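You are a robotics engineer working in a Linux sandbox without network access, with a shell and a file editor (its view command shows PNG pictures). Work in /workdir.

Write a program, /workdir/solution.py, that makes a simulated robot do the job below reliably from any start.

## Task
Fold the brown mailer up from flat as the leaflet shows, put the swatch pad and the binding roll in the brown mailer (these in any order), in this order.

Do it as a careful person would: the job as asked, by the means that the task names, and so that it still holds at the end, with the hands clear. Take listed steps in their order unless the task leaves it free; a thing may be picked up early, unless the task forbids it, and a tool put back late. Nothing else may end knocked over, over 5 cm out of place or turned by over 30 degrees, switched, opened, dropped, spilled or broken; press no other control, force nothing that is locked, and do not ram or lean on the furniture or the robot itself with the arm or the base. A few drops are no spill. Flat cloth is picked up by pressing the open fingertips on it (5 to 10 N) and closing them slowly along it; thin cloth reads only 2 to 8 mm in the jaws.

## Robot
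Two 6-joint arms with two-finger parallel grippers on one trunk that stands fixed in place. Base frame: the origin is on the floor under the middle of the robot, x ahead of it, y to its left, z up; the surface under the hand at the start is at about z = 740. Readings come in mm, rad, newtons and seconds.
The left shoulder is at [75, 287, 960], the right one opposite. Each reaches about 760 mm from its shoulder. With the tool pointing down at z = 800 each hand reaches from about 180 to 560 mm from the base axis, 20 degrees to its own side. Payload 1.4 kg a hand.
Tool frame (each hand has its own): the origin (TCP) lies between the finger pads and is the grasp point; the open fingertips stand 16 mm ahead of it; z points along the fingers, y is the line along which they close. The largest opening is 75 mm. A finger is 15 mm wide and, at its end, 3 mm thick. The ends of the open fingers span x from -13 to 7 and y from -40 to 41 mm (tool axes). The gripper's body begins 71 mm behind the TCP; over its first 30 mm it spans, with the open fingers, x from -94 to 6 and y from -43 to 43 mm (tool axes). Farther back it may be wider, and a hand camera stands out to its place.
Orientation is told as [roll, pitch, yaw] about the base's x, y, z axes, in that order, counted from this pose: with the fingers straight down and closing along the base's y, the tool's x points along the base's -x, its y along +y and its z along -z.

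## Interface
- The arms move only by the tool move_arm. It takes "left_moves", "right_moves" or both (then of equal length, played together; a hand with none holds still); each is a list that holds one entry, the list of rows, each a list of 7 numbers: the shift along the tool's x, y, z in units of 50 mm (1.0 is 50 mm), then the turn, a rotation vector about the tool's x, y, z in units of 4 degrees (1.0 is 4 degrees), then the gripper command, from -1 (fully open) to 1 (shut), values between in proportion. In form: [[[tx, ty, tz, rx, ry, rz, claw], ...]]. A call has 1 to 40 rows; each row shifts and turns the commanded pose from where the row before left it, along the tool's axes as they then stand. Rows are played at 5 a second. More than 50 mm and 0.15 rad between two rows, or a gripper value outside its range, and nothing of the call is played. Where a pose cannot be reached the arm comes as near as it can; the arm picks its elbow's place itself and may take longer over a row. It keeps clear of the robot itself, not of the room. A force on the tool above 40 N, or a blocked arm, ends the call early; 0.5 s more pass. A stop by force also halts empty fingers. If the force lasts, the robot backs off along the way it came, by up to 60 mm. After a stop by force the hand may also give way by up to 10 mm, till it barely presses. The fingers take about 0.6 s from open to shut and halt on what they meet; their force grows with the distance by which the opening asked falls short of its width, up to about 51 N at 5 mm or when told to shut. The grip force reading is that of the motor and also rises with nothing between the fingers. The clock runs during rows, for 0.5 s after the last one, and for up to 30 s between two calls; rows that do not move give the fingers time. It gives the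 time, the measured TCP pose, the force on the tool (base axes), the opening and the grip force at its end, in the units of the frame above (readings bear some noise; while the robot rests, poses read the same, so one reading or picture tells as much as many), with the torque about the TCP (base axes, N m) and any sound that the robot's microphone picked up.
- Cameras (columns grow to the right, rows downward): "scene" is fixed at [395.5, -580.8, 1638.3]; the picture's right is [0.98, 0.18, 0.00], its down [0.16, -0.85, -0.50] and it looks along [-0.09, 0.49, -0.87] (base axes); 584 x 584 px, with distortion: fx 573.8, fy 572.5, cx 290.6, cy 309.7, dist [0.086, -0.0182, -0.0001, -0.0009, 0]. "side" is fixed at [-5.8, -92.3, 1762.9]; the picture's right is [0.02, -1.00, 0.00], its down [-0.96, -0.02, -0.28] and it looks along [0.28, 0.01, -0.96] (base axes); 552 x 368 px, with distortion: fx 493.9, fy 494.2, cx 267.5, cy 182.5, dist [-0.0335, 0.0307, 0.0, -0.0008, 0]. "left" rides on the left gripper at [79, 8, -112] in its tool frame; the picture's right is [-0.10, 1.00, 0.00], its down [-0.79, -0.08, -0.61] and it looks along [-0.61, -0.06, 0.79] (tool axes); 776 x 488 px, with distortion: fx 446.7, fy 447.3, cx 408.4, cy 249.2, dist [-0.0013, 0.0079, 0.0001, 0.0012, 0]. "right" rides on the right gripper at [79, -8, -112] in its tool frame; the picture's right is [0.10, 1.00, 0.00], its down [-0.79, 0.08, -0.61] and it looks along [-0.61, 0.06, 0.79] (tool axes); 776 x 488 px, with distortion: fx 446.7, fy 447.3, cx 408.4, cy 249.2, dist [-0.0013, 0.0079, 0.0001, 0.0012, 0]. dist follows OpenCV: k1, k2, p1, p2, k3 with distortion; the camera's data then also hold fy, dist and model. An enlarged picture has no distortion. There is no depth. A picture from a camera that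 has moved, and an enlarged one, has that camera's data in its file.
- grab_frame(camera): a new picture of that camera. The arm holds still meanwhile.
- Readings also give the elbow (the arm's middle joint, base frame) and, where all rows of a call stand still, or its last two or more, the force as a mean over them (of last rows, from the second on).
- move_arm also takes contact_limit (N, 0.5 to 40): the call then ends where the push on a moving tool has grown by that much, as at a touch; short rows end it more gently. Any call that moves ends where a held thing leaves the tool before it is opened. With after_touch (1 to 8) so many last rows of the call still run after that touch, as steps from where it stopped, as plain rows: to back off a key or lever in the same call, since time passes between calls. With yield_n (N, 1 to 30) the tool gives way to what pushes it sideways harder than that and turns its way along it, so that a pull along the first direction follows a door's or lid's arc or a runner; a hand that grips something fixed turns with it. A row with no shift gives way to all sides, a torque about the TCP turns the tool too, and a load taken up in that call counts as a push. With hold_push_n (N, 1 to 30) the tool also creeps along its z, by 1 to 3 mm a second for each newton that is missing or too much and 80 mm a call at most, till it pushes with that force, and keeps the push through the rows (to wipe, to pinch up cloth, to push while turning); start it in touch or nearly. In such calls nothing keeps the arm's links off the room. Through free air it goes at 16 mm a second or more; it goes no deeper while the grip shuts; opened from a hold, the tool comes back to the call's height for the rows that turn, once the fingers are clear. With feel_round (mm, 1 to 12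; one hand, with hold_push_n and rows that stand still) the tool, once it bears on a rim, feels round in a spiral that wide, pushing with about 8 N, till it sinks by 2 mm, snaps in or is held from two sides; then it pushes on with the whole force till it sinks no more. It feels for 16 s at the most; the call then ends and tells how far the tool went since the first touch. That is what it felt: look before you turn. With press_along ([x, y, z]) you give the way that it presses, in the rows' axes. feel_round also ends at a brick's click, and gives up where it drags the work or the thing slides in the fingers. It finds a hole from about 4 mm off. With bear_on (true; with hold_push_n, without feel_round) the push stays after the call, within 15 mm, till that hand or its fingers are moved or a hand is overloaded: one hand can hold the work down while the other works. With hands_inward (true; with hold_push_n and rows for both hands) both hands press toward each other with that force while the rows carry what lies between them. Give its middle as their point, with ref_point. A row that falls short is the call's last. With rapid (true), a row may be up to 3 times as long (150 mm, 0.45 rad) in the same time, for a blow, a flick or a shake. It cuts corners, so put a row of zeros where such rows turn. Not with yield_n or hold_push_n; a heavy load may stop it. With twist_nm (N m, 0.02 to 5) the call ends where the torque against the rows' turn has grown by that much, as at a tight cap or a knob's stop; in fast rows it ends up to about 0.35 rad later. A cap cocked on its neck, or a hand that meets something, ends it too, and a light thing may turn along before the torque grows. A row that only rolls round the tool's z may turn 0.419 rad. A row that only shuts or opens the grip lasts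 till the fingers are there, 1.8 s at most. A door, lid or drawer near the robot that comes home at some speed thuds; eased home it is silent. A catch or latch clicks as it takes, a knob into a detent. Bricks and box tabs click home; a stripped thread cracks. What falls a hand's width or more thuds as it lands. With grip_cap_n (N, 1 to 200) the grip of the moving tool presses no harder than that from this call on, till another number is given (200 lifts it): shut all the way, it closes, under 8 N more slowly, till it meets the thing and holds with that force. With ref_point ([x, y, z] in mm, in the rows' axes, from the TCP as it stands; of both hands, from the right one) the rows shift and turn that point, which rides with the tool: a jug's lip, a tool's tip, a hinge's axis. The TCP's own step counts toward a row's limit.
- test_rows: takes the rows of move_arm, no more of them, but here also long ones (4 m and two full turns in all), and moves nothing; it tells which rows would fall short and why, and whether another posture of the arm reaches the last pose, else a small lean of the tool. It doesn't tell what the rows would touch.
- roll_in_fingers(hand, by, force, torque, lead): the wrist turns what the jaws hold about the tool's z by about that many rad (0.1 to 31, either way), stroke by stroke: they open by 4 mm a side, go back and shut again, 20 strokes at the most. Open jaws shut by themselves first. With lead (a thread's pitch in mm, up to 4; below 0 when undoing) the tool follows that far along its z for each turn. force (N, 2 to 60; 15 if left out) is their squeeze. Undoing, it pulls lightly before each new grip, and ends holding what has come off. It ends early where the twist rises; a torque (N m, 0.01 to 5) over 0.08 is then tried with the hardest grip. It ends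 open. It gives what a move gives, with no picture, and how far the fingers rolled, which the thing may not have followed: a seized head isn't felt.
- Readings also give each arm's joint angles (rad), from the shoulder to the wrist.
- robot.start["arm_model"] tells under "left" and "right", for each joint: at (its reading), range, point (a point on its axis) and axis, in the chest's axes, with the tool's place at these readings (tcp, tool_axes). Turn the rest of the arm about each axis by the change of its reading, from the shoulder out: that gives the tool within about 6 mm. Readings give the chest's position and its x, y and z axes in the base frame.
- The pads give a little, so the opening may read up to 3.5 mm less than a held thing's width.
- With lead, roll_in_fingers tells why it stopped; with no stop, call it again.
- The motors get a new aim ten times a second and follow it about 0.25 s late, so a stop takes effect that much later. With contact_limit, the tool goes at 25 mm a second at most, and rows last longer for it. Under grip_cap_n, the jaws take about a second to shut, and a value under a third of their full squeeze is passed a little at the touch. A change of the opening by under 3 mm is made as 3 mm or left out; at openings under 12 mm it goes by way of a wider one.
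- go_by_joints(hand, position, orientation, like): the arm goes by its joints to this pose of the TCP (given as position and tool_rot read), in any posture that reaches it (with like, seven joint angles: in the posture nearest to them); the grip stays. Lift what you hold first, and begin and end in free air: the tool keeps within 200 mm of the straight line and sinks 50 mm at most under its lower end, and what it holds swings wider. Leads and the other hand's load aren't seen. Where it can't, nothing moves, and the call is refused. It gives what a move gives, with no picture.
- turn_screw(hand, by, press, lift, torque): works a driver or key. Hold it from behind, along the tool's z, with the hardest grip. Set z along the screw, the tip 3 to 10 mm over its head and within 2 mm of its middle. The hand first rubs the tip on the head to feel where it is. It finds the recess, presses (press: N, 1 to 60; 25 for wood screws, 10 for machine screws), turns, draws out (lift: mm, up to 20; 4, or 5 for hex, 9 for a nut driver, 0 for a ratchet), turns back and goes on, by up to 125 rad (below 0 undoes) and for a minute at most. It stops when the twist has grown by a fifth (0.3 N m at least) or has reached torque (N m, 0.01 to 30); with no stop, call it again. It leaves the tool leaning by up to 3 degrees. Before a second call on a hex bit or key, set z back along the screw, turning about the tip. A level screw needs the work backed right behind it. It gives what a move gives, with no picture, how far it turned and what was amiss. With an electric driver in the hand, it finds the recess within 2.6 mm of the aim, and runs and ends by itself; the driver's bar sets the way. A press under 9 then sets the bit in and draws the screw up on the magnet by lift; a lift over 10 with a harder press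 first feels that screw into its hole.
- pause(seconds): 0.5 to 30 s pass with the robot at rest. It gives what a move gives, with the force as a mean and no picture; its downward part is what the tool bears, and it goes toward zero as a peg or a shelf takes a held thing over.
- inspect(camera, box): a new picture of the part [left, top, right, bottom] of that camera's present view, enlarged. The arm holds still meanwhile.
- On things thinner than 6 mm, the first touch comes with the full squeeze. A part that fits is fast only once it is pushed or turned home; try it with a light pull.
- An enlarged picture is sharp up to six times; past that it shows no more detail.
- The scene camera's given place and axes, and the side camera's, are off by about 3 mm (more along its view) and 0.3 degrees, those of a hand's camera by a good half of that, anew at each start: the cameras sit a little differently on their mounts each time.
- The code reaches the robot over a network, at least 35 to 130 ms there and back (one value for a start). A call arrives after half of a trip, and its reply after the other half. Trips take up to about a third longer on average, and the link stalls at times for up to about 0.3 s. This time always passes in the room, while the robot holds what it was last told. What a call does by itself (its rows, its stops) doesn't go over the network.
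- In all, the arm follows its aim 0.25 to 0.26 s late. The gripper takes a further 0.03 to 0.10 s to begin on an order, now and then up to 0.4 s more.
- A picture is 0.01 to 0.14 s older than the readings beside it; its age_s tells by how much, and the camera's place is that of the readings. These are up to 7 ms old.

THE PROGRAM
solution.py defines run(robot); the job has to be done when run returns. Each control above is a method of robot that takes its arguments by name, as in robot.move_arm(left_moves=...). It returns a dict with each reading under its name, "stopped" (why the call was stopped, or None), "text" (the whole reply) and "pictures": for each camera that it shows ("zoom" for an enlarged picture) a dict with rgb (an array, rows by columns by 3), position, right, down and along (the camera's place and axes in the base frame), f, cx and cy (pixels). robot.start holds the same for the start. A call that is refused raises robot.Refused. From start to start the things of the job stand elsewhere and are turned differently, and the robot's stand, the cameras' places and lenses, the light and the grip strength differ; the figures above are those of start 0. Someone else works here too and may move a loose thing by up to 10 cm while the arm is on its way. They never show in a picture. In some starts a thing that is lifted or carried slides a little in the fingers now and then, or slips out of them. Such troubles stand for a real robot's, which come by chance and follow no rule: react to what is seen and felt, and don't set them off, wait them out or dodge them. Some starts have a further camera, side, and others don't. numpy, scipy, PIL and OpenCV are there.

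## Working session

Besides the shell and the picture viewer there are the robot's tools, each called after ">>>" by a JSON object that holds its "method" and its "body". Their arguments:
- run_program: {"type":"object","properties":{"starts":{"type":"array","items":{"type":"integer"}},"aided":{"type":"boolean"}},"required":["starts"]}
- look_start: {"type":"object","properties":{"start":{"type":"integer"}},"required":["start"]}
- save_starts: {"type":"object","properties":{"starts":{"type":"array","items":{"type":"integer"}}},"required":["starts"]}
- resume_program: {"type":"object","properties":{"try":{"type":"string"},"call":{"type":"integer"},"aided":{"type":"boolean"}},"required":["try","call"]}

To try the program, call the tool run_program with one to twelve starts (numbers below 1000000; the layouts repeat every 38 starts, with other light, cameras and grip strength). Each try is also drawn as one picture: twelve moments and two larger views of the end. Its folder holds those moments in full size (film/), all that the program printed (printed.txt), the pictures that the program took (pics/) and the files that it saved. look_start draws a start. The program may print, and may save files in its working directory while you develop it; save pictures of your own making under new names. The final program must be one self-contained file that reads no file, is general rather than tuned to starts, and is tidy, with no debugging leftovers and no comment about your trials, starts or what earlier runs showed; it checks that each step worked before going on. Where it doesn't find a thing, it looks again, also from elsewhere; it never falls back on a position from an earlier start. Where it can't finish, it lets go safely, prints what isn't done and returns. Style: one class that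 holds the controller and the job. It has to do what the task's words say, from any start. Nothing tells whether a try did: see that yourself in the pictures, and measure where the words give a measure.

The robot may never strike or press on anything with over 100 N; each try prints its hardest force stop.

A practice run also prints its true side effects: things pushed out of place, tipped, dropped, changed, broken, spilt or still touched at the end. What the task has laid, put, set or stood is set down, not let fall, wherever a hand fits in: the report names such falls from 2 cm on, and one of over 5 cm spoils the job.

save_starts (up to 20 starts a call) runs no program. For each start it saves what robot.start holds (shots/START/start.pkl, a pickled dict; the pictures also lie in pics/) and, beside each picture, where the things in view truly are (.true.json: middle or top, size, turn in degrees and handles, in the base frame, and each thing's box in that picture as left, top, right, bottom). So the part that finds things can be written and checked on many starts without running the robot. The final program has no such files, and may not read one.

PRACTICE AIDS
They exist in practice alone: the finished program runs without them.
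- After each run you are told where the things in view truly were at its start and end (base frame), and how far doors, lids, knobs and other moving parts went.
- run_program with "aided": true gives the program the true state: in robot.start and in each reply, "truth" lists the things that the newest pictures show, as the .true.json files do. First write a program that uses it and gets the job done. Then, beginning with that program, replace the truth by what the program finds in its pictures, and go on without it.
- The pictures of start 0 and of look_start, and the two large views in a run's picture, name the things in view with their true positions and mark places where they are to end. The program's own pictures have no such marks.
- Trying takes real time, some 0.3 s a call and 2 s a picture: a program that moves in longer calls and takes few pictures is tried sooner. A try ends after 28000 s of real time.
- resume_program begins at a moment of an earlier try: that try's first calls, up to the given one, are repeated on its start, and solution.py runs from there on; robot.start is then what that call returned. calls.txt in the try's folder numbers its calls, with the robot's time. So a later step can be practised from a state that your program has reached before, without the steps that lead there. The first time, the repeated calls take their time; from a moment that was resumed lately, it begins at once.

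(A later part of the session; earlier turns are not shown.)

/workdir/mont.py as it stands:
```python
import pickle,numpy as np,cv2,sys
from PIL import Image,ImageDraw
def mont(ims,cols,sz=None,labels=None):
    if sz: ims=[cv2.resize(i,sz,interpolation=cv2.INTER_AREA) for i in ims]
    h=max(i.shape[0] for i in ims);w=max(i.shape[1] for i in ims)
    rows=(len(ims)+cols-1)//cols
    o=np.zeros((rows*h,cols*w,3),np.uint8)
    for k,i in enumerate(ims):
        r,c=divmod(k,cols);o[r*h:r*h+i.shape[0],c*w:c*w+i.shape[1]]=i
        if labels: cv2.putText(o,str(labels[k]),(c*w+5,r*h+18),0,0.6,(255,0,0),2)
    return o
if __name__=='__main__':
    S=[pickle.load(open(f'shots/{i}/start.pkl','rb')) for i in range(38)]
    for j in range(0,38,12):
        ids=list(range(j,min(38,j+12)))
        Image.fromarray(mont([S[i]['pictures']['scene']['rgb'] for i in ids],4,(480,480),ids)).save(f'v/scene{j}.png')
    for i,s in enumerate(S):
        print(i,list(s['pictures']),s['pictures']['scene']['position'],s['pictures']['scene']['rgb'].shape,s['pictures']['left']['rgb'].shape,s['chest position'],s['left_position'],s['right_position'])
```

View /workdir/v/scene0.png

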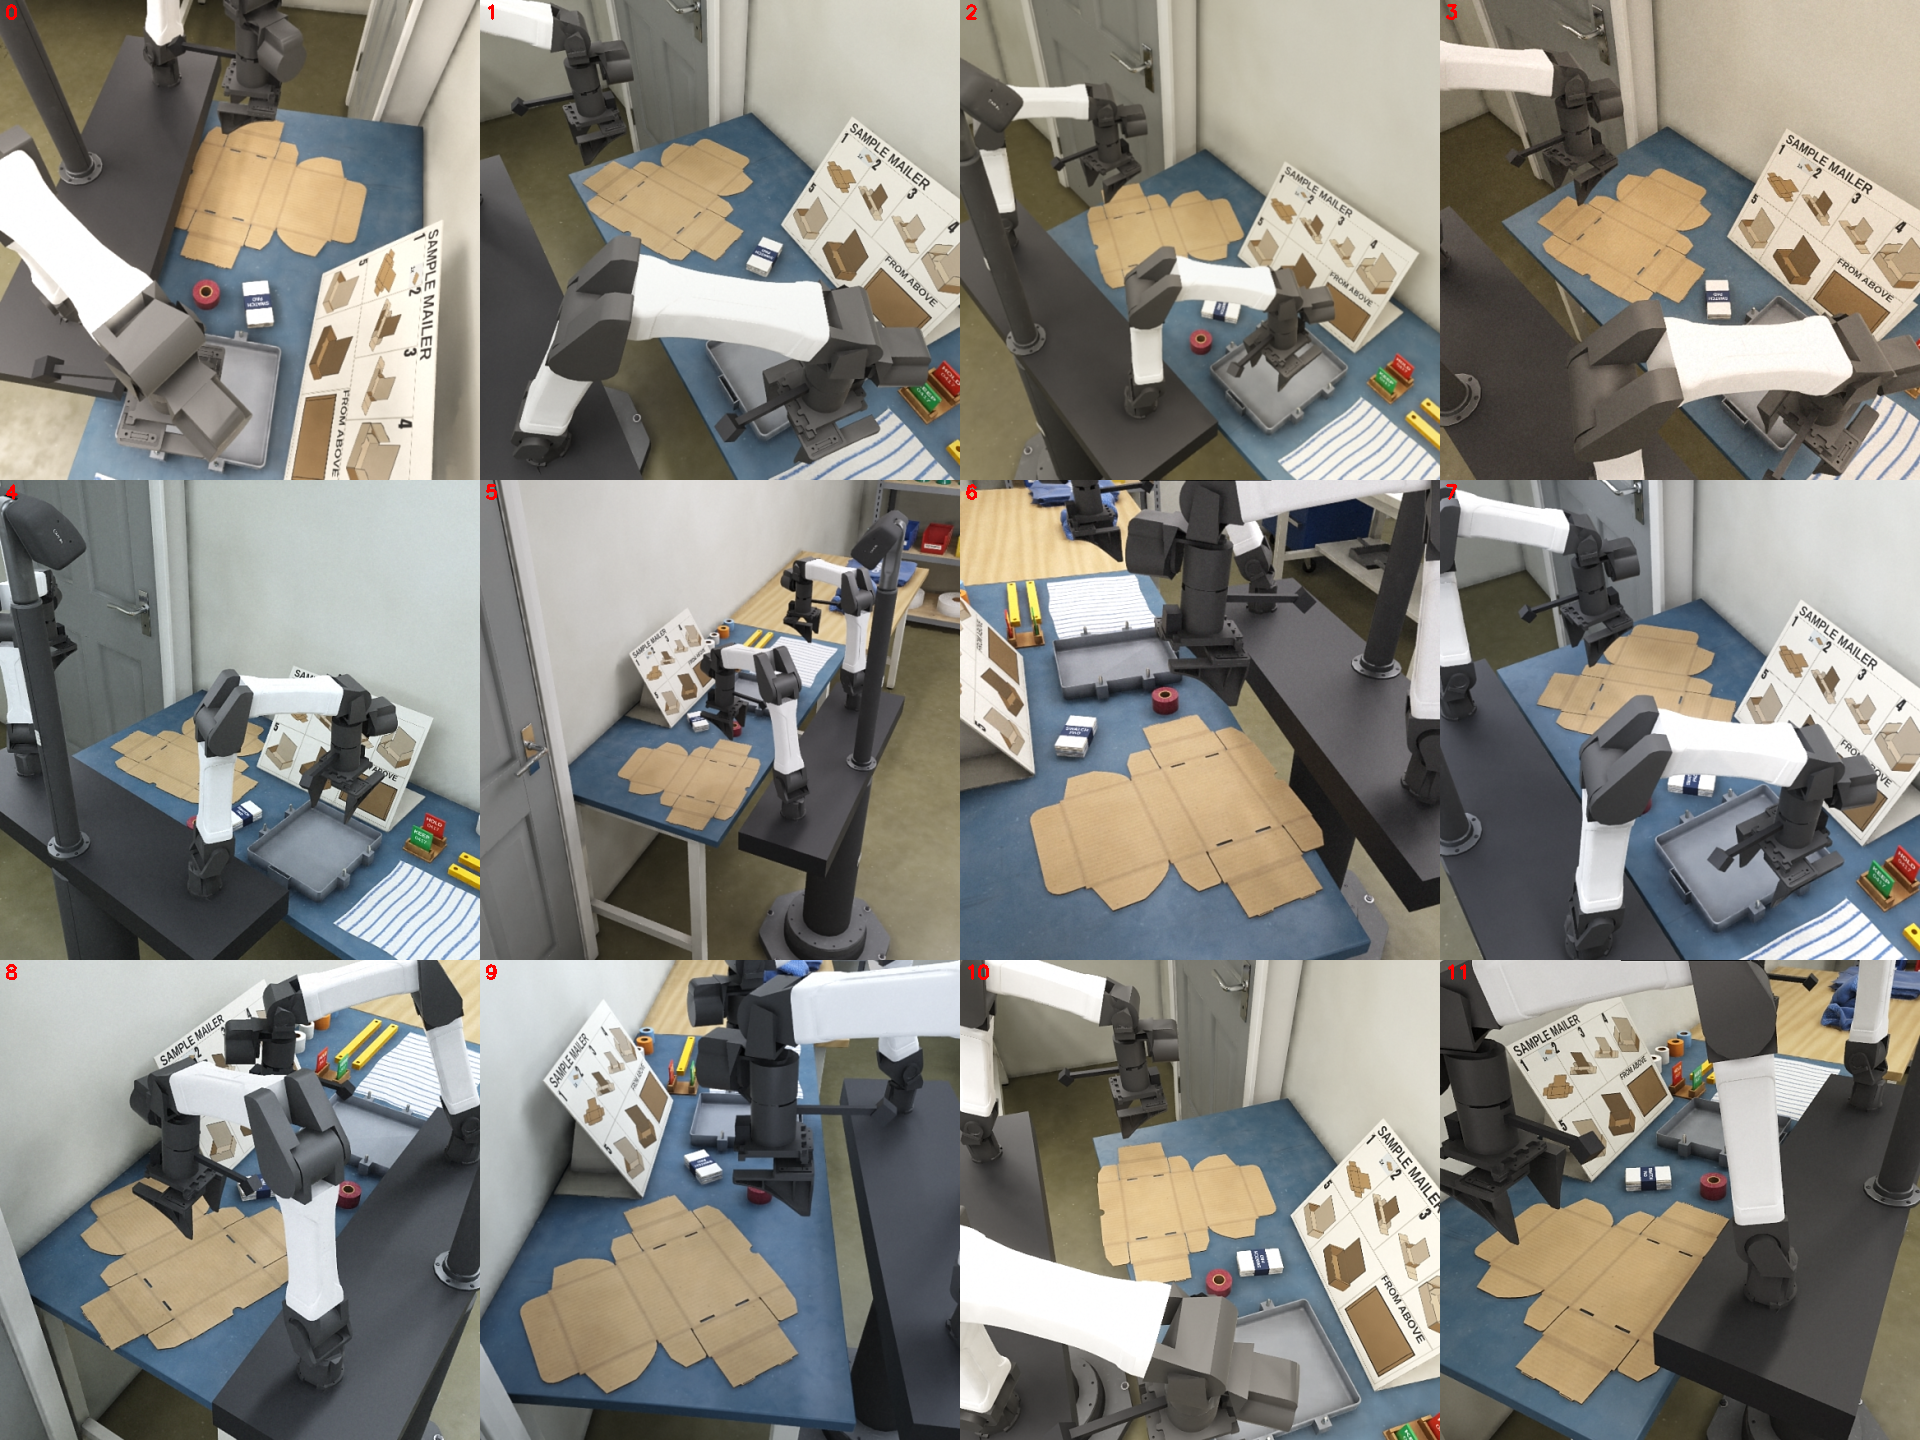

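View /workdir/v/scene12.png

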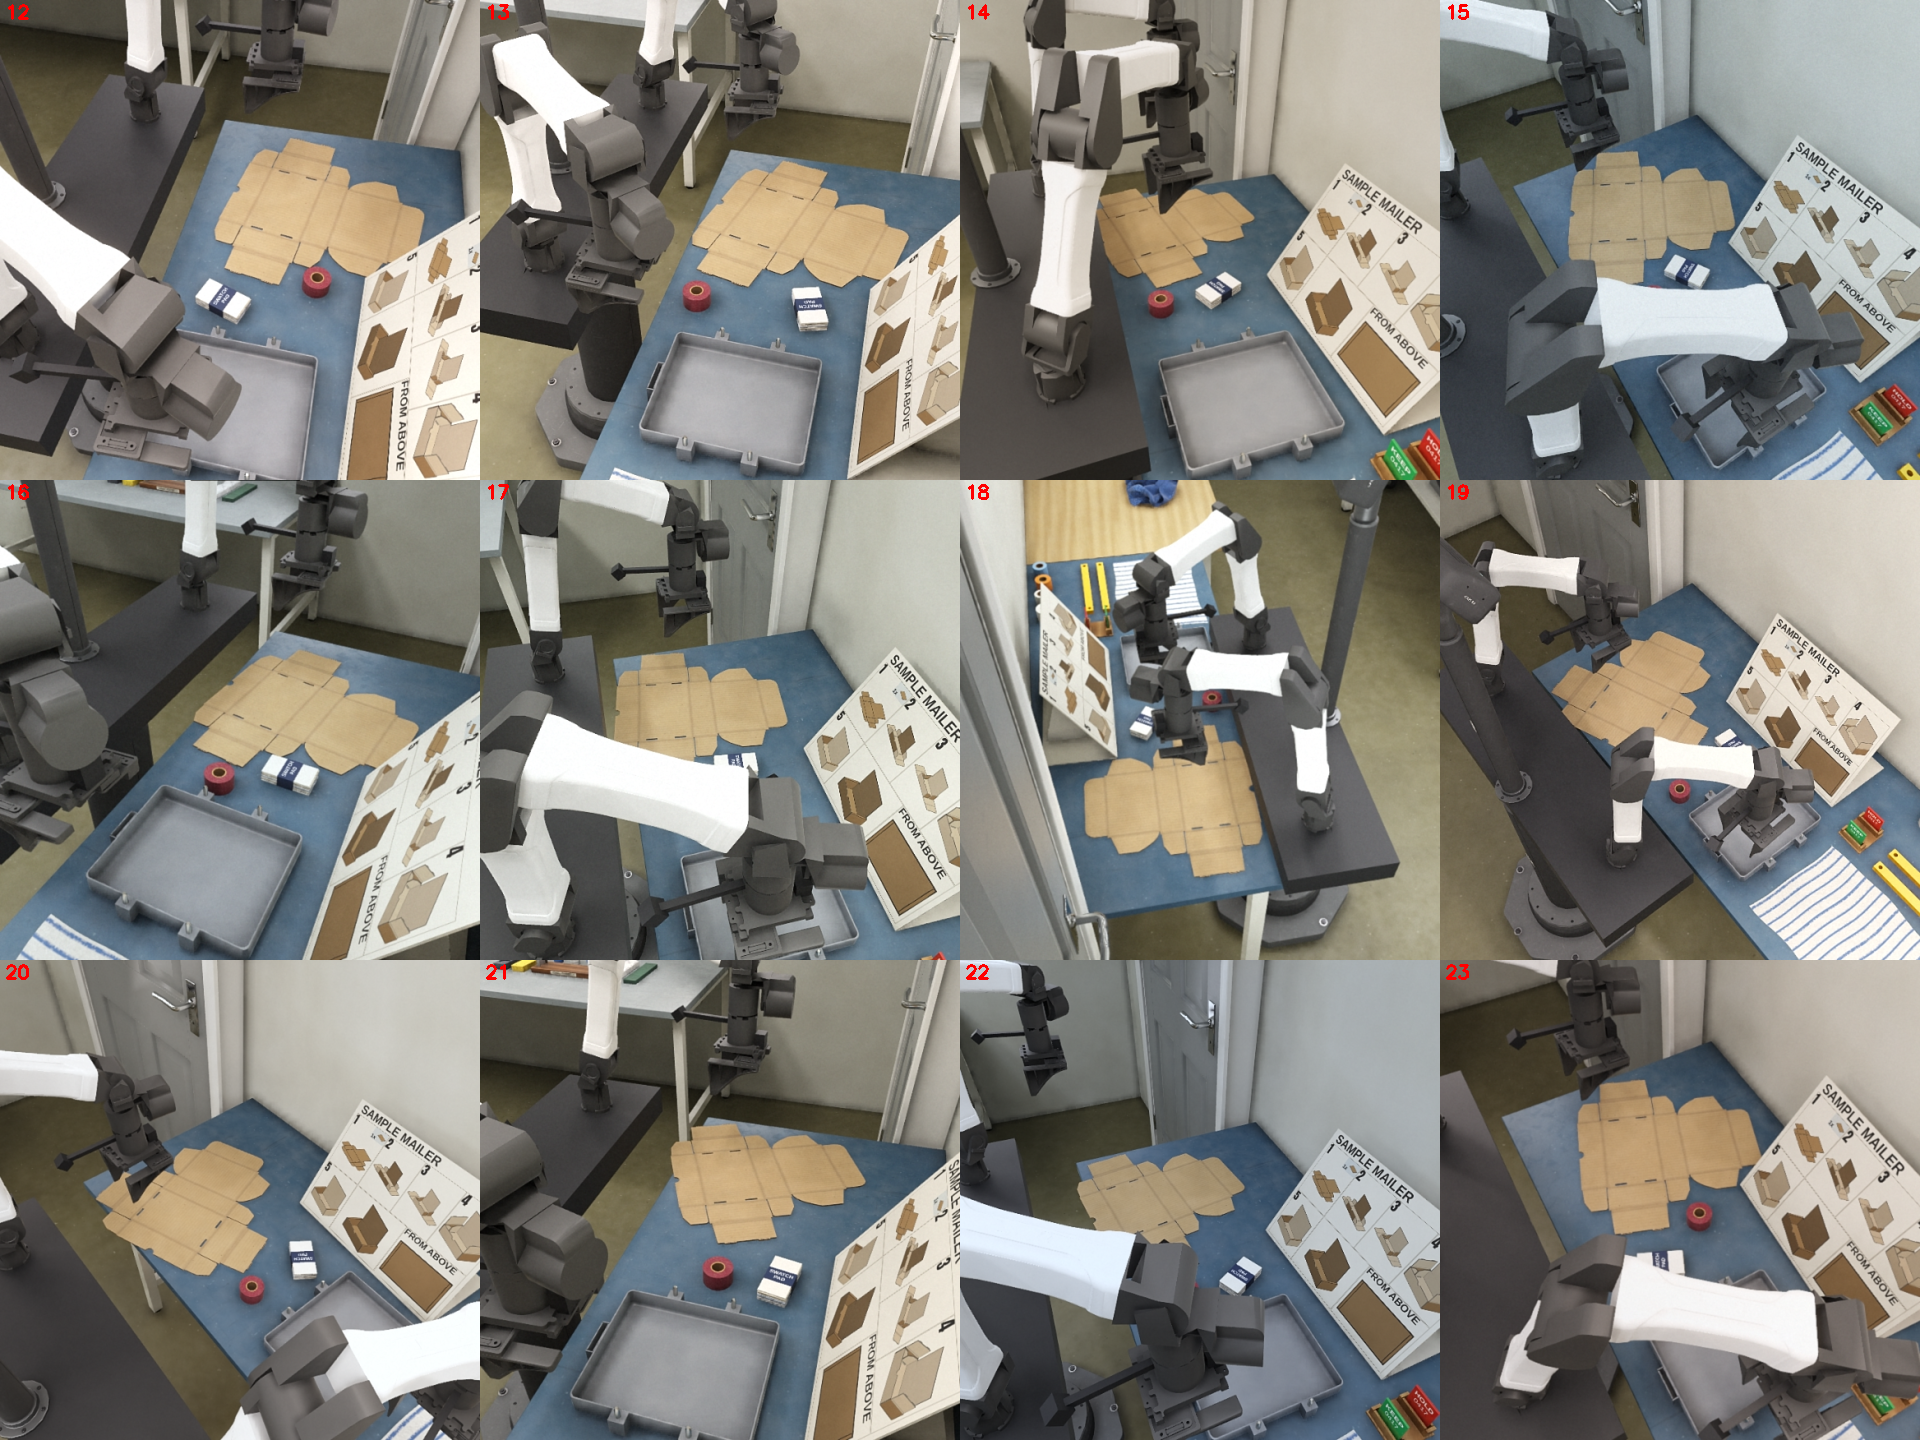

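View /workdir/v/scene24.png

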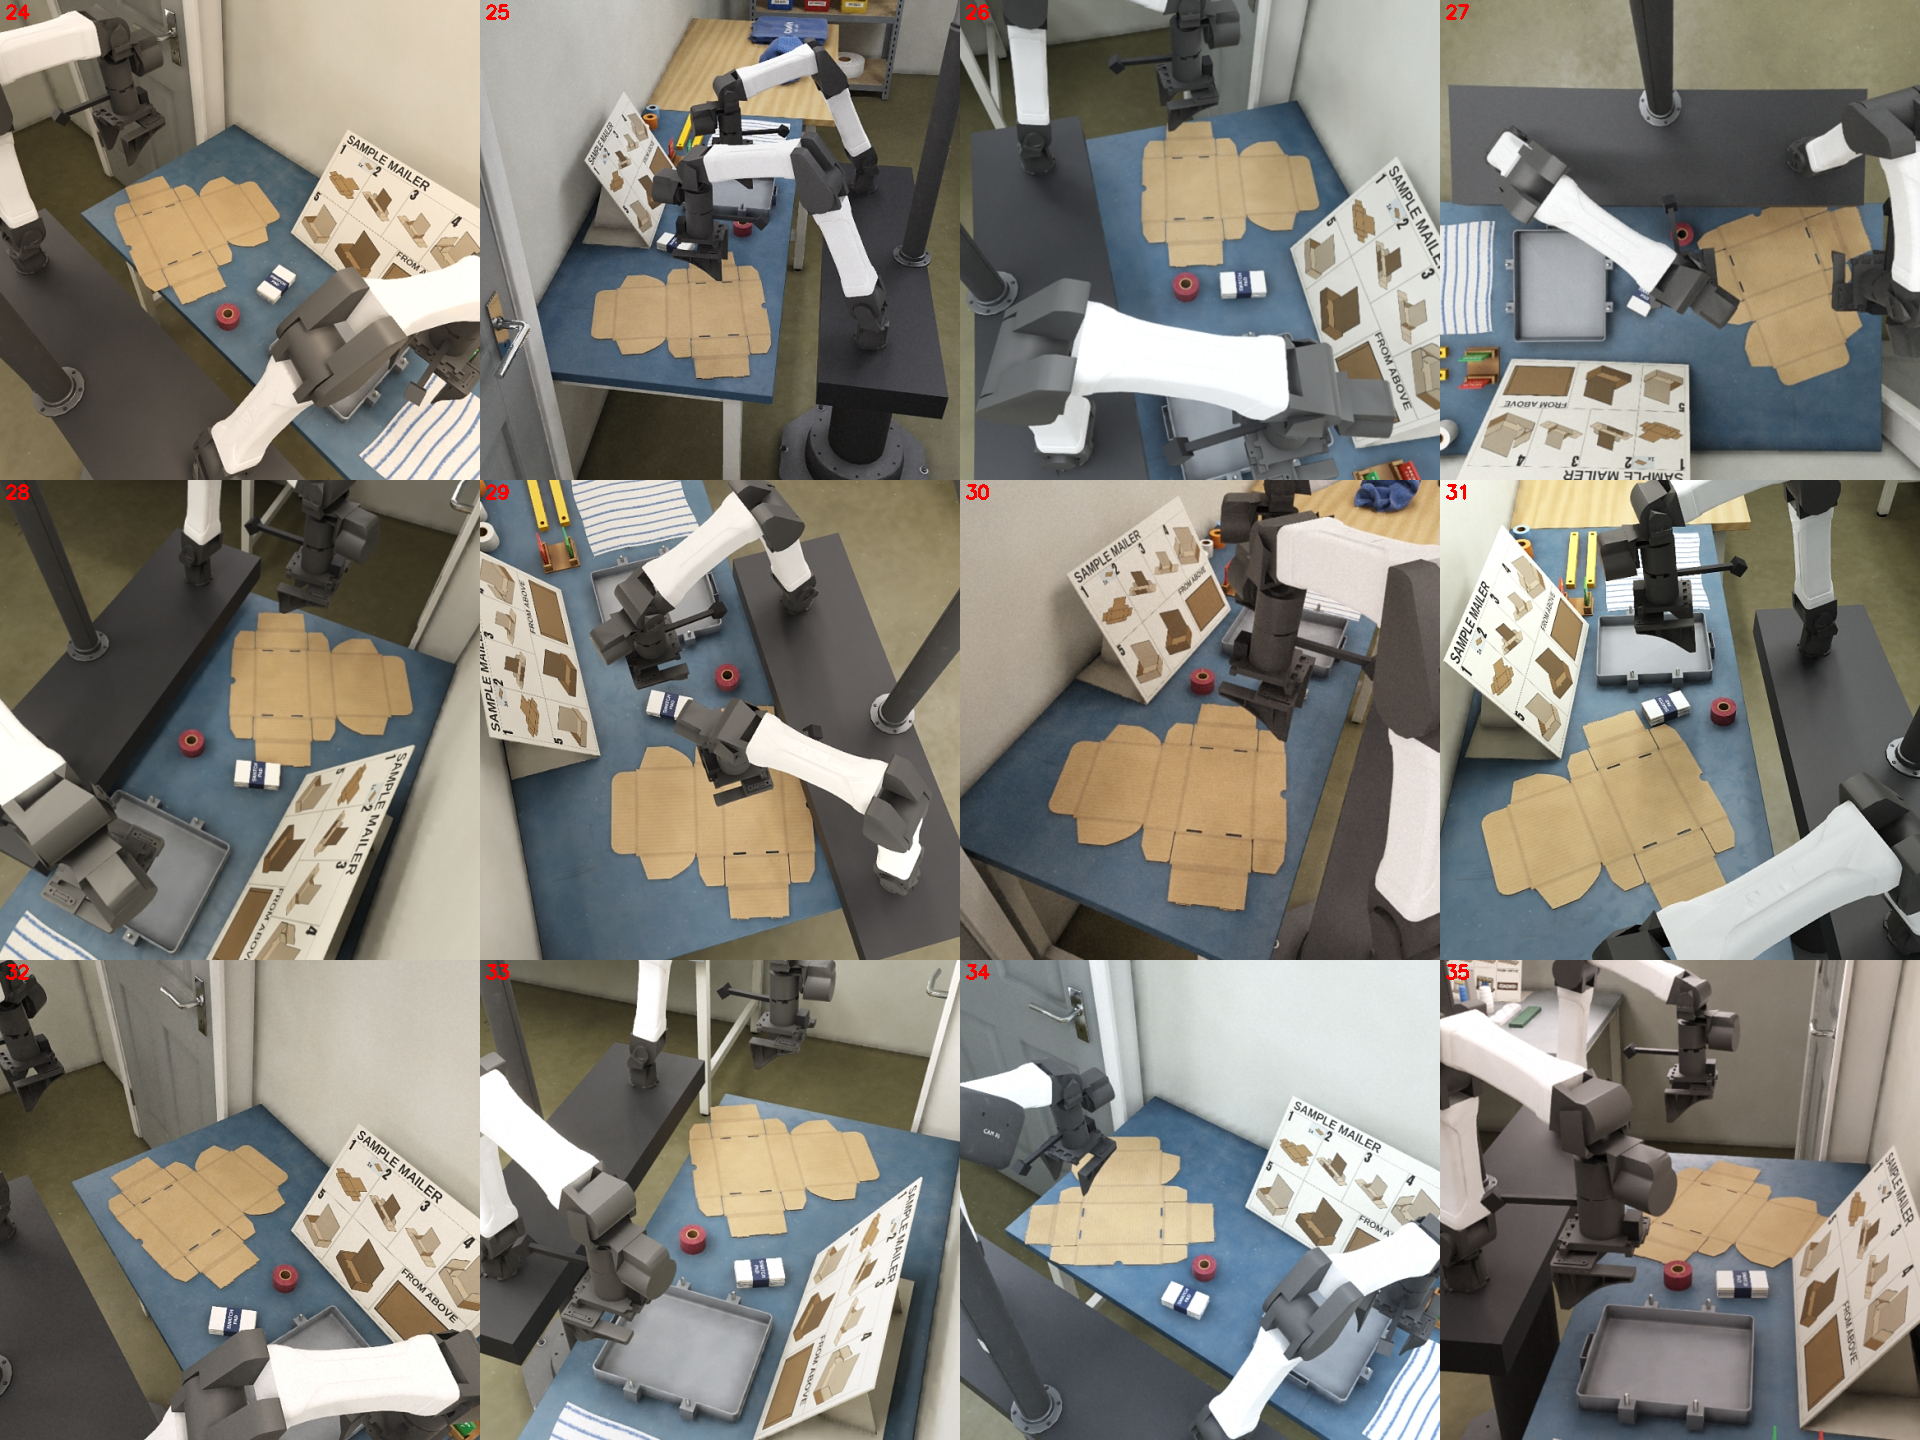

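```bash
cd /workdir; cat > solution.py <<'E'
import numpy as np
def run(robot):
    r=robot.inspect(camera='scene',box=[370,185,584,450])
    print(r['text'])
    print({k:(v if k!='rgb' else v.shape) for k,v in r['pictures']['zoom'].items()})
    for b in [[420,205,500,300],[470,230,550,320],[505,250,584,345],[385,275,465,355],[430,315,510,400]]:
        robot.inspect(camera='scene',box=b)
    robot.inspect(camera='scene',box=[150,200,400,410])
    r=robot.grab_frame(camera='side')
    print(r['text'])
    r=robot.move_arm(left_moves=[[[0,0,0,0,0,0,1]]*5])
    print(r['text']); print(r.keys(), r['pictures'].keys())
    print(r.get('truth'))
    r=robot.test_rows(left_moves=[[[0,0,2,0,0,0,1],[-10,0,0,0,0,0,1]]])
    print(r)
    print([m for m in dir(robot) if not m.startswith('_')])
E
```

```text
(no output)
```

>>> {"method": "run_program", "body": {"starts": [10], "aided": true}}

```text
start 10: the program ran to its end; ended at 3 s after 10 calls; force stops 0; side effects: none; picture: runs/003_start10/film.png
truly, at the start (base frame, mm): brown mailer middle [393.0, 134.0, 741.0], turned -96.0 degrees; swatch pad middle [577.0, -110.0, 752.0], turned -12.0 degrees; brown mailer inside top [397.0, 133.0, 743.0], turned -96.0 degrees; binding roll middle [474.0, -136.0, 756.0], turned 145.0 degrees; brown mailer left outer wall middle [407.0, 265.0, 741.0], turned to 0.0 degrees (shut 90.0, open 0.0); brown mailer left front ear middle [316.0, 271.0, 741.0], turned to -0.0 degrees (shut 90.0, open 0.0); brown mailer front wall middle [301.0, 144.0, 741.0], turned to 0.0 degrees (shut 90.0, open 0.0); brown mailer left wall top middle [411.0, 298.0, 741.0], turned to 0.0 degrees (shut 90.0, open 0.0); brown mailer left inner wall middle [414.0, 329.0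, 741.0], turned to 0.0 degrees (shut 90.0, open 0.0); brown mailer left back ear middle [498.0, 251.0, 741.0], turned to 0.0 degrees (shut 90.0, open 0.0); brown mailer back wall middle [485.0, 123.0, 741.0], turned to -0.0 degrees (shut 90.0, open 0.0); brown mailer right outer wall middle [378.0, 2.0, 741.0], turned to 0.0 degrees (shut 90.0, open 0.0); brown mailer right front ear middle [287.0, 16.0, 741.0], turned to -0.0 degrees (shut 90.0, open 0.0); brown mailer left lid wing middle [590.0, 226.0, 741.0], turned to 0.0 degrees (shut 90.0, open 0.0); brown mailer lid middle [576.0, 113.0, 741.0], turned to -0.0 degrees (shut 90.0, open 0.0); brown mailer right back ear middle [470.0, -4.0, 741.0], turned to 0.0 degrees (shut 90.0, open 0.0)
truly, at the end (base frame, mm): brown mailer middle [393.0, 134.0, 741.0], turned -96.0 degrees; swatch pad middle [577.0, -110.0, 752.0], turned -12.0 degrees; brown mailer inside top [397.0, 133.0, 743.0], turned -96.0 degrees; binding roll middle [474.0, -136.0, 756.0], turned 145.0 degrees; brown mailer left outer wall middle [407.0, 265.0, 741.0], turned to 0.0 degrees (shut 90.0, open 0.0); brown mailer left front ear middle [316.0, 271.0, 741.0], turned to -0.0 degrees (shut 90.0, open 0.0); brown mailer front wall middle [301.0, 144.0, 741.0], turned to 0.0 degrees (shut 90.0, open 0.0); brown mailer left wall top middle [411.0, 298.0, 741.0], turned to 0.0 degrees (shut 90.0, open 0.0); brown mailer left inner wall middle [414.0, 329.0, 741.0], turned to 0.0 degrees (shut 90.0, open 0.0); brown mailer left back ear middle [498.0, 251.0, 741.0], turned to 0.0 degrees (shut 90.0, open 0.0); brown mailer back wall middle [485.0, 123.0, 741.0], turned to -0.0 degrees (shut 90.0, open 0.0); brown mailer right outer wall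 middle [378.0, 2.0, 741.0], turned to 0.0 degrees (shut 90.0, open 0.0); brown mailer right front ear middle [287.0, 16.0, 741.0], turned to -0.0 degrees (shut 90.0, open 0.0); brown mailer left lid wing middle [590.0, 226.0, 741.0], turned to 0.0 degrees (shut 90.0, open 0.0); brown mailer lid middle [576.0, 113.0, 741.0], turned to -0.0 degrees (shut 90.0, open 0.0); brown mailer right back ear middle [470.0, -4.0, 741.0], turned to 0.0 degrees (shut 90.0, open 0.0)
truly, parts that move: brown mailer left outer wall turns from 90 (shut) to 0 (open) degrees: 0 at the start, 0 to 0 on the way, 0 at the end; brown mailer left front ear turns from 90 (shut) to 0 (open) degrees: -0 at the start, -0 to -0 on the way, -0 at the end; brown mailer front wall turns from 90 (shut) to 0 (open) degrees: 0 at the start, 0 to 0 on the way, 0 at the end; brown mailer left wall top turns from 90 (shut) to 0 (open) degrees: 0 at the start, 0 to 0 on the way, 0 at the end; brown mailer left inner wall turns from 90 (shut) to 0 (open) degrees: 0 at the start, 0 to 0 on the way, 0 at the end; brown mailer left back ear turns from 90 (shut) to 0 (open) degrees: 0 at the start, 0 to 0 on the way, 0 at the end; brown mailer back wall turns from 90 (shut) to 0 (open) degrees: -0 at the start, -0 to -0 on the way, -0 at the end; brown mailer right outer wall turns from 90 (shut) to 0 (open) degrees: 0 at the start, 0 to 0 on the way, 0 at the end
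wn mailer left outer wall', 'centre': [407.0, 265.0, 741.0], 'moves': 'turns', 'axis': [0.99, -0.11, 0.0], 'pivot': [404.0, 236.0, 741.0], 'now': 0.0, 'shut_open': [90.0, 0.0]}, {'name': 'brown mailer left front ear', 'centre': [316.0, 271.0, 741.0], 'handles': [[322.0, 294.0, 741.0]], 'moves': 'turns', 'axis': [0.99, -0.11, 0.0], 'pivot': [311.0, 243.0, 741.0], 'now': -0.0, 'shut_open': [90.0, 0.0]}, {'name': 'brown mailer front wall', 'centre': [301.0, 144.0, 741.0], 'moves': 'turns', 'axis': [0.11, 0.99, 0.0], 'pivot': [329.0, 141.0, 741.0], 'now': 0.0, 'shut_open': [90.0, 0.0]}, {'name': 'brown mailer left wall top', 'centre': [411.0, 298.0, 741.0], 'moves': 'turns', 'axis': [0.99, -0.11, 0.0], 'pivot': [411.0, 294.0, 741.0], 'now': 0.0, 'shut_open': [90.0, 0.0]}, {'name': 'brown mailer left inner wall', 'centre': [414.0, 329.0, 741.0], 'handles': [[417.0, 350.0, 741.0]], 'moves': 'turns', 'axis': [0.99, -0.11, 0.0], 'pivot': [411.0, 301.0, 741.0], 'now': 0.0, 'shut_open': [90.0, 0.0]}, {'name': 'brown mailer left back ear', 'centre': [498.0, 251.0, 741.0], 'handles': [[497.0, 275.0, 741.0]], 'moves': 'turns', 'axis': [0.99, -0.11, 0.0], 'pivot': [497.0, 223.0, 741.0], 'now': 0.0, 'shut_open': [90.0, 0.0]}, {'name': 'brown mailer back wall', 'centre': [485.0, 123.0, 741.0], 'moves': 'turns', 'axis': [-0.11, -0.99, 0.0], 'pivot': [456.0, 127.0, 741.0], 'now': -0.0, 'shut_open': [90.0, 0.0]}, {'name': 'brown mailer right outer wall', 'centre': [378.0, 2.0, 741.0], 'moves': 'turns', 'axis': [-0.99, 0.11, 0.0], 'pivot': [381.0, 31.0, 741.0], 'now': 0.0, 'shut_open': [90.0, 0.0]}, {'name': 'brown mailer right front ear', 'centre': [287.0, 16.0, 741.0], 'handles': [[289.0, -8.0, 741.0]], 'moves': 'turns', 'axis': [-0.99, 0.11, 0.0], 'pivot': [289.0, 45.0, 741.0], 'now': -0.0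, 'shut_open': [90.0, 0.0]}, {'name': 'brown mailer left lid wing', 'centre': [590.0, 226.0, 741.0], 'handles': [[606.0, 244.0, 741.0]], 'moves': 'turns', 'axis': [0.99, -0.11, 0.0], 'pivot': [585.0, 205.0, 741.0], 'now': 0.0, 'shut_open': [90.0, 0.0]}, {'name': 'brown mailer lid', 'centre': [576.0, 113.0, 741.0], 'moves': 'turns', 'axis': [-0.11, -0.99, 0.0], 'pivot': [514.0, 120.0, 741.0], 'now': -0.0, 'shut_open': [90.0, 0.0]}, {'name': 'brown mailer right back ear', 'centre': [470.0, -4.0, 741.0], 'handles': [[463.0, -27.0, 741.0]], 'moves': 'turns', 'axis': [-0.99, 0.11, 0.0], 'pivot': [475.0, 24.0, 741.0], 'now': 0.0, 'shut_open': [90.0, 0.0]}], 'pictures': {}}
['Refused', 'start']
```

```bash
cd /workdir; ls -R runs/003_start10 | head -60; cut -c1-600 runs/003_start10/printed.txt | head -90; cat runs/003_start10/calls.txt | cut -c1-200
```

```text
runs/003_start10:
calls.txt
film
film.png
pics
printed.txt
solution.py

runs/003_start10/film:
00_0s.png
01_0s.png
02_0s.png
03_0s.png
04_0s.png
05_0s.png
06_3s.png
07_3s.png
08_3s.png
09_3s.png
10_3s.png
11_3s.png

runs/003_start10/pics:
000_left.json
000_left.png
000_right.json
000_right.png
000_scene.json
000_scene.png
000_side.json
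000_side.png
001_zoom.json
001_zoom.png
002_zoom.json
002_zoom.png
003_zoom.json
003_zoom.png
004_zoom.json
004_zoom.png
005_zoom.json
005_zoom.png
006_zoom.json
006_zoom.png
007_zoom.json
007_zoom.png
008_side.json
008_side.png
2.21 times; it has an f, cx and cy of its own
{'position': array([ 275.4, -606.9, 1593.3]), 'right': array([ 0.9511, -0.309 ,  0.    ]), 'down': array([-0.2376, -0.7312, -0.6395]), 'along': array([ 0.1976,  0.6082, -0.7688]), 'f': 1237.1, 'cx': -89.5, 'cy': 274.8, 'age_s': 0.055, 'rgb': (584, 584, 3)}
taken
clock: 2.8
left_position: [364.7, 207.3, 951.6]
left_tool_rot: [0.004, -0.002, 0.0]
left_wrist_force: [-0.2, -0.4, 0.3]
left_mean force: [-0.11, -0.29, 0.01]
left_moment: [-0.02, 0.01, 0.05]
left_grip_width: 0.0
left_finger_force: 43.6
left_joint angles: [0.262, 0.344, 0.0, 1.532, 1.264, 1.574, 0.262]
left_elbow: [164.9, 272.1, 1209.0]
right_position: [271.2, -448.9, 989.0]
right_tool_rot: [-0.007, 0.005, -0.002]
right_wrist_force: [-0.7, -0.1, -0.6]
right_mean force: [-0.31, -0.25, -0.13]
right_moment: [0.02, 0.02, -0.01]
right_grip_width: 75.0
right_finger_force: 0.1
right_joint angles: [-0.524, 0.089, 0.0, 1.698, 1.354, 1.58, -0.522]
right_elbow: [98.0, -322.0, 1222.9]
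left joints allow a turn about the tool's z of: [2.443, -1.745]
chest position: [0.1, 0.1, 960.0]
chest axes: [[1.0, 0.0, 0.0], [0.0, 1.0, 0.0], [0.0, 0.0, 1.0]]
dict_keys(['stopped', 'text', 'clock', 'left_position', 'left_tool_rot', 'left_wrist_force', 'left_mean force', 'left_moment', 'left_grip_width', 'left_finger_force', 'left_joint angles', 'left_elbow', 'right_position', 'right_tool_rot', 'right_wrist_force', 'right_mean force', 'right_moment', 'right_grip_width', 'right_finger_force', 'right_joint angles', 'right_elbow', "left joints allow a turn about the tool's z of", 'chest position', 'chest axes', 'truth', 'pictures']) dict_keys([])
[{'name': 'brown mailer', 'centre': [393.0, 134.0, 741.0], 'size': [206.0, 128.0, 3.0], 'yaw': -96.0, 'tilt': 0, 'foot_top_z': [740.0, 743.0]}, {'name': 'swatch pad', 'centre': [577.0, -110.0, 752.0], 'size': [93.0, 53.0, 25.0], 'yaw': -12.0, 'tilt': 0, 'foot_top_z': [740.0, 765.0]}, {'name': 'brown mailer inside', 'top': [397.0, 133.0, 743.0], 'size': [162.0, 101.0], 'yaw': -96.0}, {'name': 'binding roll', 'centre': [474.0, -136.0, 756.0], 'size': [54.0, 54.0, 32.0], 'yaw': 145.0, 'tilt': 0, 'foot_top_z': [740.0, 772.0]}, {'name': 'brown mailer left outer wall', 'centre': [407.0, 265.0, 741.0
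{'stopped': None, 'text': 'left hand would fall short: row 2 (row 2: joint 4 at its end (1 is at the shoulder); short by 339.0 mm and 0.0 rad; no clear posture reaches the last pose from here)', 'left hand would fall short': 'row 2 (row 2: joint 4 at its end (1 is at the shoulder); short by 339.0 mm and 0.0 rad; no clear posture reaches the last pose from here)', 'truth': [{'name': 'brown mailer', 'centre': [393.0, 134.0, 741.0], 'size': [206.0, 128.0, 3.0], 'yaw': -96.0, 'tilt': 0, 'foot_top_z': [740.0, 743.0]}, {'name': 'swatch pad', 'centre': [577.0, -110.0, 752.0], 'size': [93.0, 53.0, 25.
['Refused', 'start']
1 0.1 s inspect
2 0.1 s inspect
3 0.2 s inspect
4 0.2 s inspect
5 0.3 s inspect
6 0.3 s inspect
7 0.4 s inspect
8 0.4 s grab_frame
9 2.8 s move_arm
10 2.8 s test_rows
```

```bash
cd /workdir; python3 -c "
from mont import *
d='runs/003_start10/pics/'
ims=[np.array(Image.open(d+f'00{i}_zoom.png').convert('RGB')) for i in range(1,7)]
Image.fromarray(mont(ims,3)).save('v/a.png')
"
```

```text
(no output)
```

View /workdir/v/a.png

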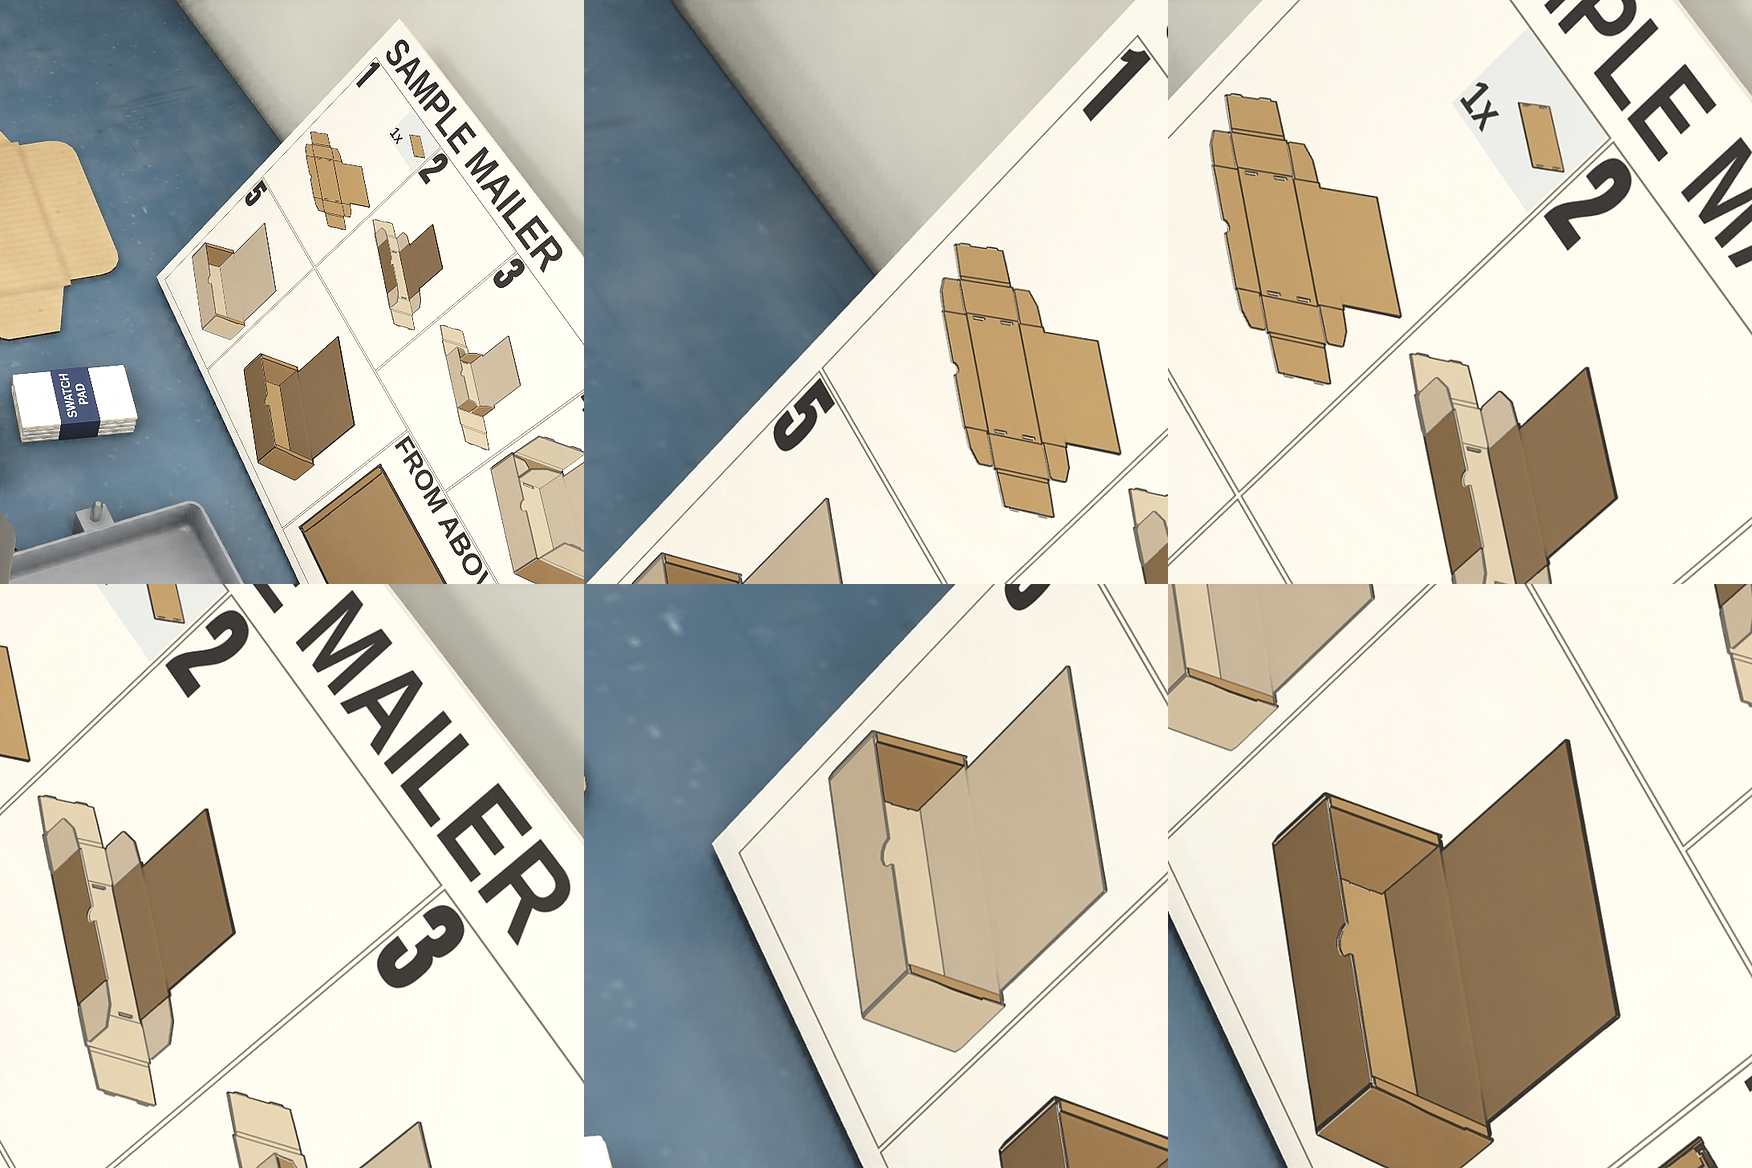

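```bash
cd /workdir; cat > solution.py <<'E'
import numpy as np
def run(robot):
    robot.inspect(camera='scene',box=[20,230,460,560])
    robot.inspect(camera='scene',box=[130,230,290,390])
    robot.inspect(camera='scene',box=[260,380,420,540])
    robot.inspect(camera='scene',box=[290,230,450,390])
    robot.inspect(camera='side',box=[290,0,490,130])
    robot.grab_frame(camera='left')
E
```

```text
(no output)
```

>>> {"method": "run_program", "body": {"starts": [6]}}

```text
start 6: the program ran to its end; ended at 0 s after 6 calls; force stops 0; side effects: none; picture: runs/004_start6/film.png
truly, at the start (base frame, mm): brown mailer middle [307.0, 126.0, 741.0], turned -84.0 degrees; swatch pad middle [514.0, -92.0, 752.0], turned 66.0 degrees; brown mailer inside top [311.0, 126.0, 743.0], turned -84.0 degrees; binding roll middle [327.0, -151.0, 756.0], turned 13.0 degrees; brown mailer front wall middle [214.0, 116.0, 741.0], turned to 0.0 degrees (shut 90.0, open 0.0); brown mailer back wall middle [399.0, 136.0, 741.0], turned to -0.0 degrees (shut 90.0, open 0.0); tray middle [389.0, -335.0, 767.0], turned -90.0 degrees; brown mailer left outer wall middle [292.0, 257.0, 741.0], turned to 0.0 degrees (shut 90.0, open 0.0); green tag middle [555.0, -520.0, 780.0], turned -90.0 degrees; brown mailer right outer wall middle [321.0, -6.0, 741.0], turned to 0.0 degrees (shut 90.0, open 0.0); cloth middle [380.0, -679.0, 741.0], its own corners [[245.0, -492.0, 741.0], [246.0, -852.0, 742.0], [506.0, -861.0, 741.0], [505.0, -501.0, 741.0]], 100% lying open; brown mailer left front ear middle [201.0, 243.0, 741.0], turned to -0.0 degrees (shut 90.0, open 0.0); brown mailer left back ear middle [384.0, 263.0, 741.0], turned to 0.0 degrees (shut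 90.0, open 0.0); brown mailer left wall top middle [289.0, 290.0, 741.0], turned to 0.0 degrees (shut 90.0, open 0.0); brown mailer right front ear middle [229.0, -12.0, 741.0], turned to -0.0 degrees (shut 90.0, open 0.0); brown mailer right back ear middle [412.0, 8.0, 741.0], turned to 0.0 degrees (shut 90.0, open 0.0)
truly, at the end (base frame, mm): brown mailer middle [307.0, 126.0, 741.0], turned -84.0 degrees; swatch pad middle [514.0, -92.0, 752.0], turned 66.0 degrees; brown mailer inside top [311.0, 126.0, 743.0], turned -84.0 degrees; binding roll middle [327.0, -151.0, 756.0], turned 13.0 degrees; brown mailer front wall middle [214.0, 116.0, 741.0], turned to 0.0 degrees (shut 90.0, open 0.0); brown mailer back wall middle [399.0, 136.0, 741.0], turned to -0.0 degrees (shut 90.0, open 0.0); tray middle [389.0, -335.0, 767.0], turned -90.0 degrees; brown mailer left outer wall middle [292.0, 257.0, 741.0], turned to 0.0 degrees (shut 90.0, open 0.0); green tag middle [555.0, -520.0, 780.0], turned -90.0 degrees; brown mailer right outer wall middle [321.0, -6.0, 741.0], turned to 0.0 degrees (shut 90.0, open 0.0); cloth middle [380.0, -679.0, 741.0], its own corners [[245.0, -492.0, 741.0], [246.0, -852.0, 742.0], [506.0, -861.0, 741.0], [505.0, -501.0, 741.0]], 100% lying open; brown mailer left front ear middle [201.0, 243.0, 741.0], turned to -0.0 degrees (shut 90.0, open 0.0); brown mailer left back ear middle [384.0, 263.0, 741.0], turned to 0.0 degrees (shut 90.0, open 0.0); brown mailer left wall top middle [289.0, 290.0, 741.0], turned to 0.0 degrees (shut 90.0, open 0.0); brown mailer right front ear middle [229.0, -12.0, 741.0], turned to -0.0 degrees (shut 90.0, open 0.0); brown mailer right back ear middle [412.0, 8.0, 741.0], turned to 0.0 degrees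 (shut 90.0, open 0.0)
truly, parts that move: brown mailer front wall turns from 90 (shut) to 0 (open) degrees: 0 at the start, 0 to 0 on the way, 0 at the end; brown mailer back wall turns from 90 (shut) to 0 (open) degrees: -0 at the start, -0 to -0 on the way, -0 at the end; brown mailer left outer wall turns from 90 (shut) to 0 (open) degrees: 0 at the start, 0 to 0 on the way, 0 at the end; brown mailer right outer wall turns from 90 (shut) to 0 (open) degrees: 0 at the start, 0 to 0 on the way, 0 at the end; brown mailer left front ear turns from 90 (shut) to 0 (open) degrees: -0 at the start, -0 to -0 on the way, -0 at the end; brown mailer left back ear turns from 90 (shut) to 0 (open) degrees: 0 at the start, 0 to 0 on the way, 0 at the end; brown mailer left wall top turns from 90 (shut) to 0 (open) degrees: 0 at the start, 0 to 0 on the way, 0 at the end; brown mailer right front ear turns from 90 (shut) to 0 (open) degrees: -0 at the start, -0 to -0 on the way, -0 at the end
```

```bash
cd /workdir; python3 -c "
from mont import *
d='runs/004_start6/pics/'
import glob
ims=[np.array(Image.open(f).convert('RGB')) for f in sorted(glob.glob(d+'00[1-6]*.png'))]
Image.fromarray(mont(ims,3)).save('v/a.png')
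"
```

```text
(no output)
```

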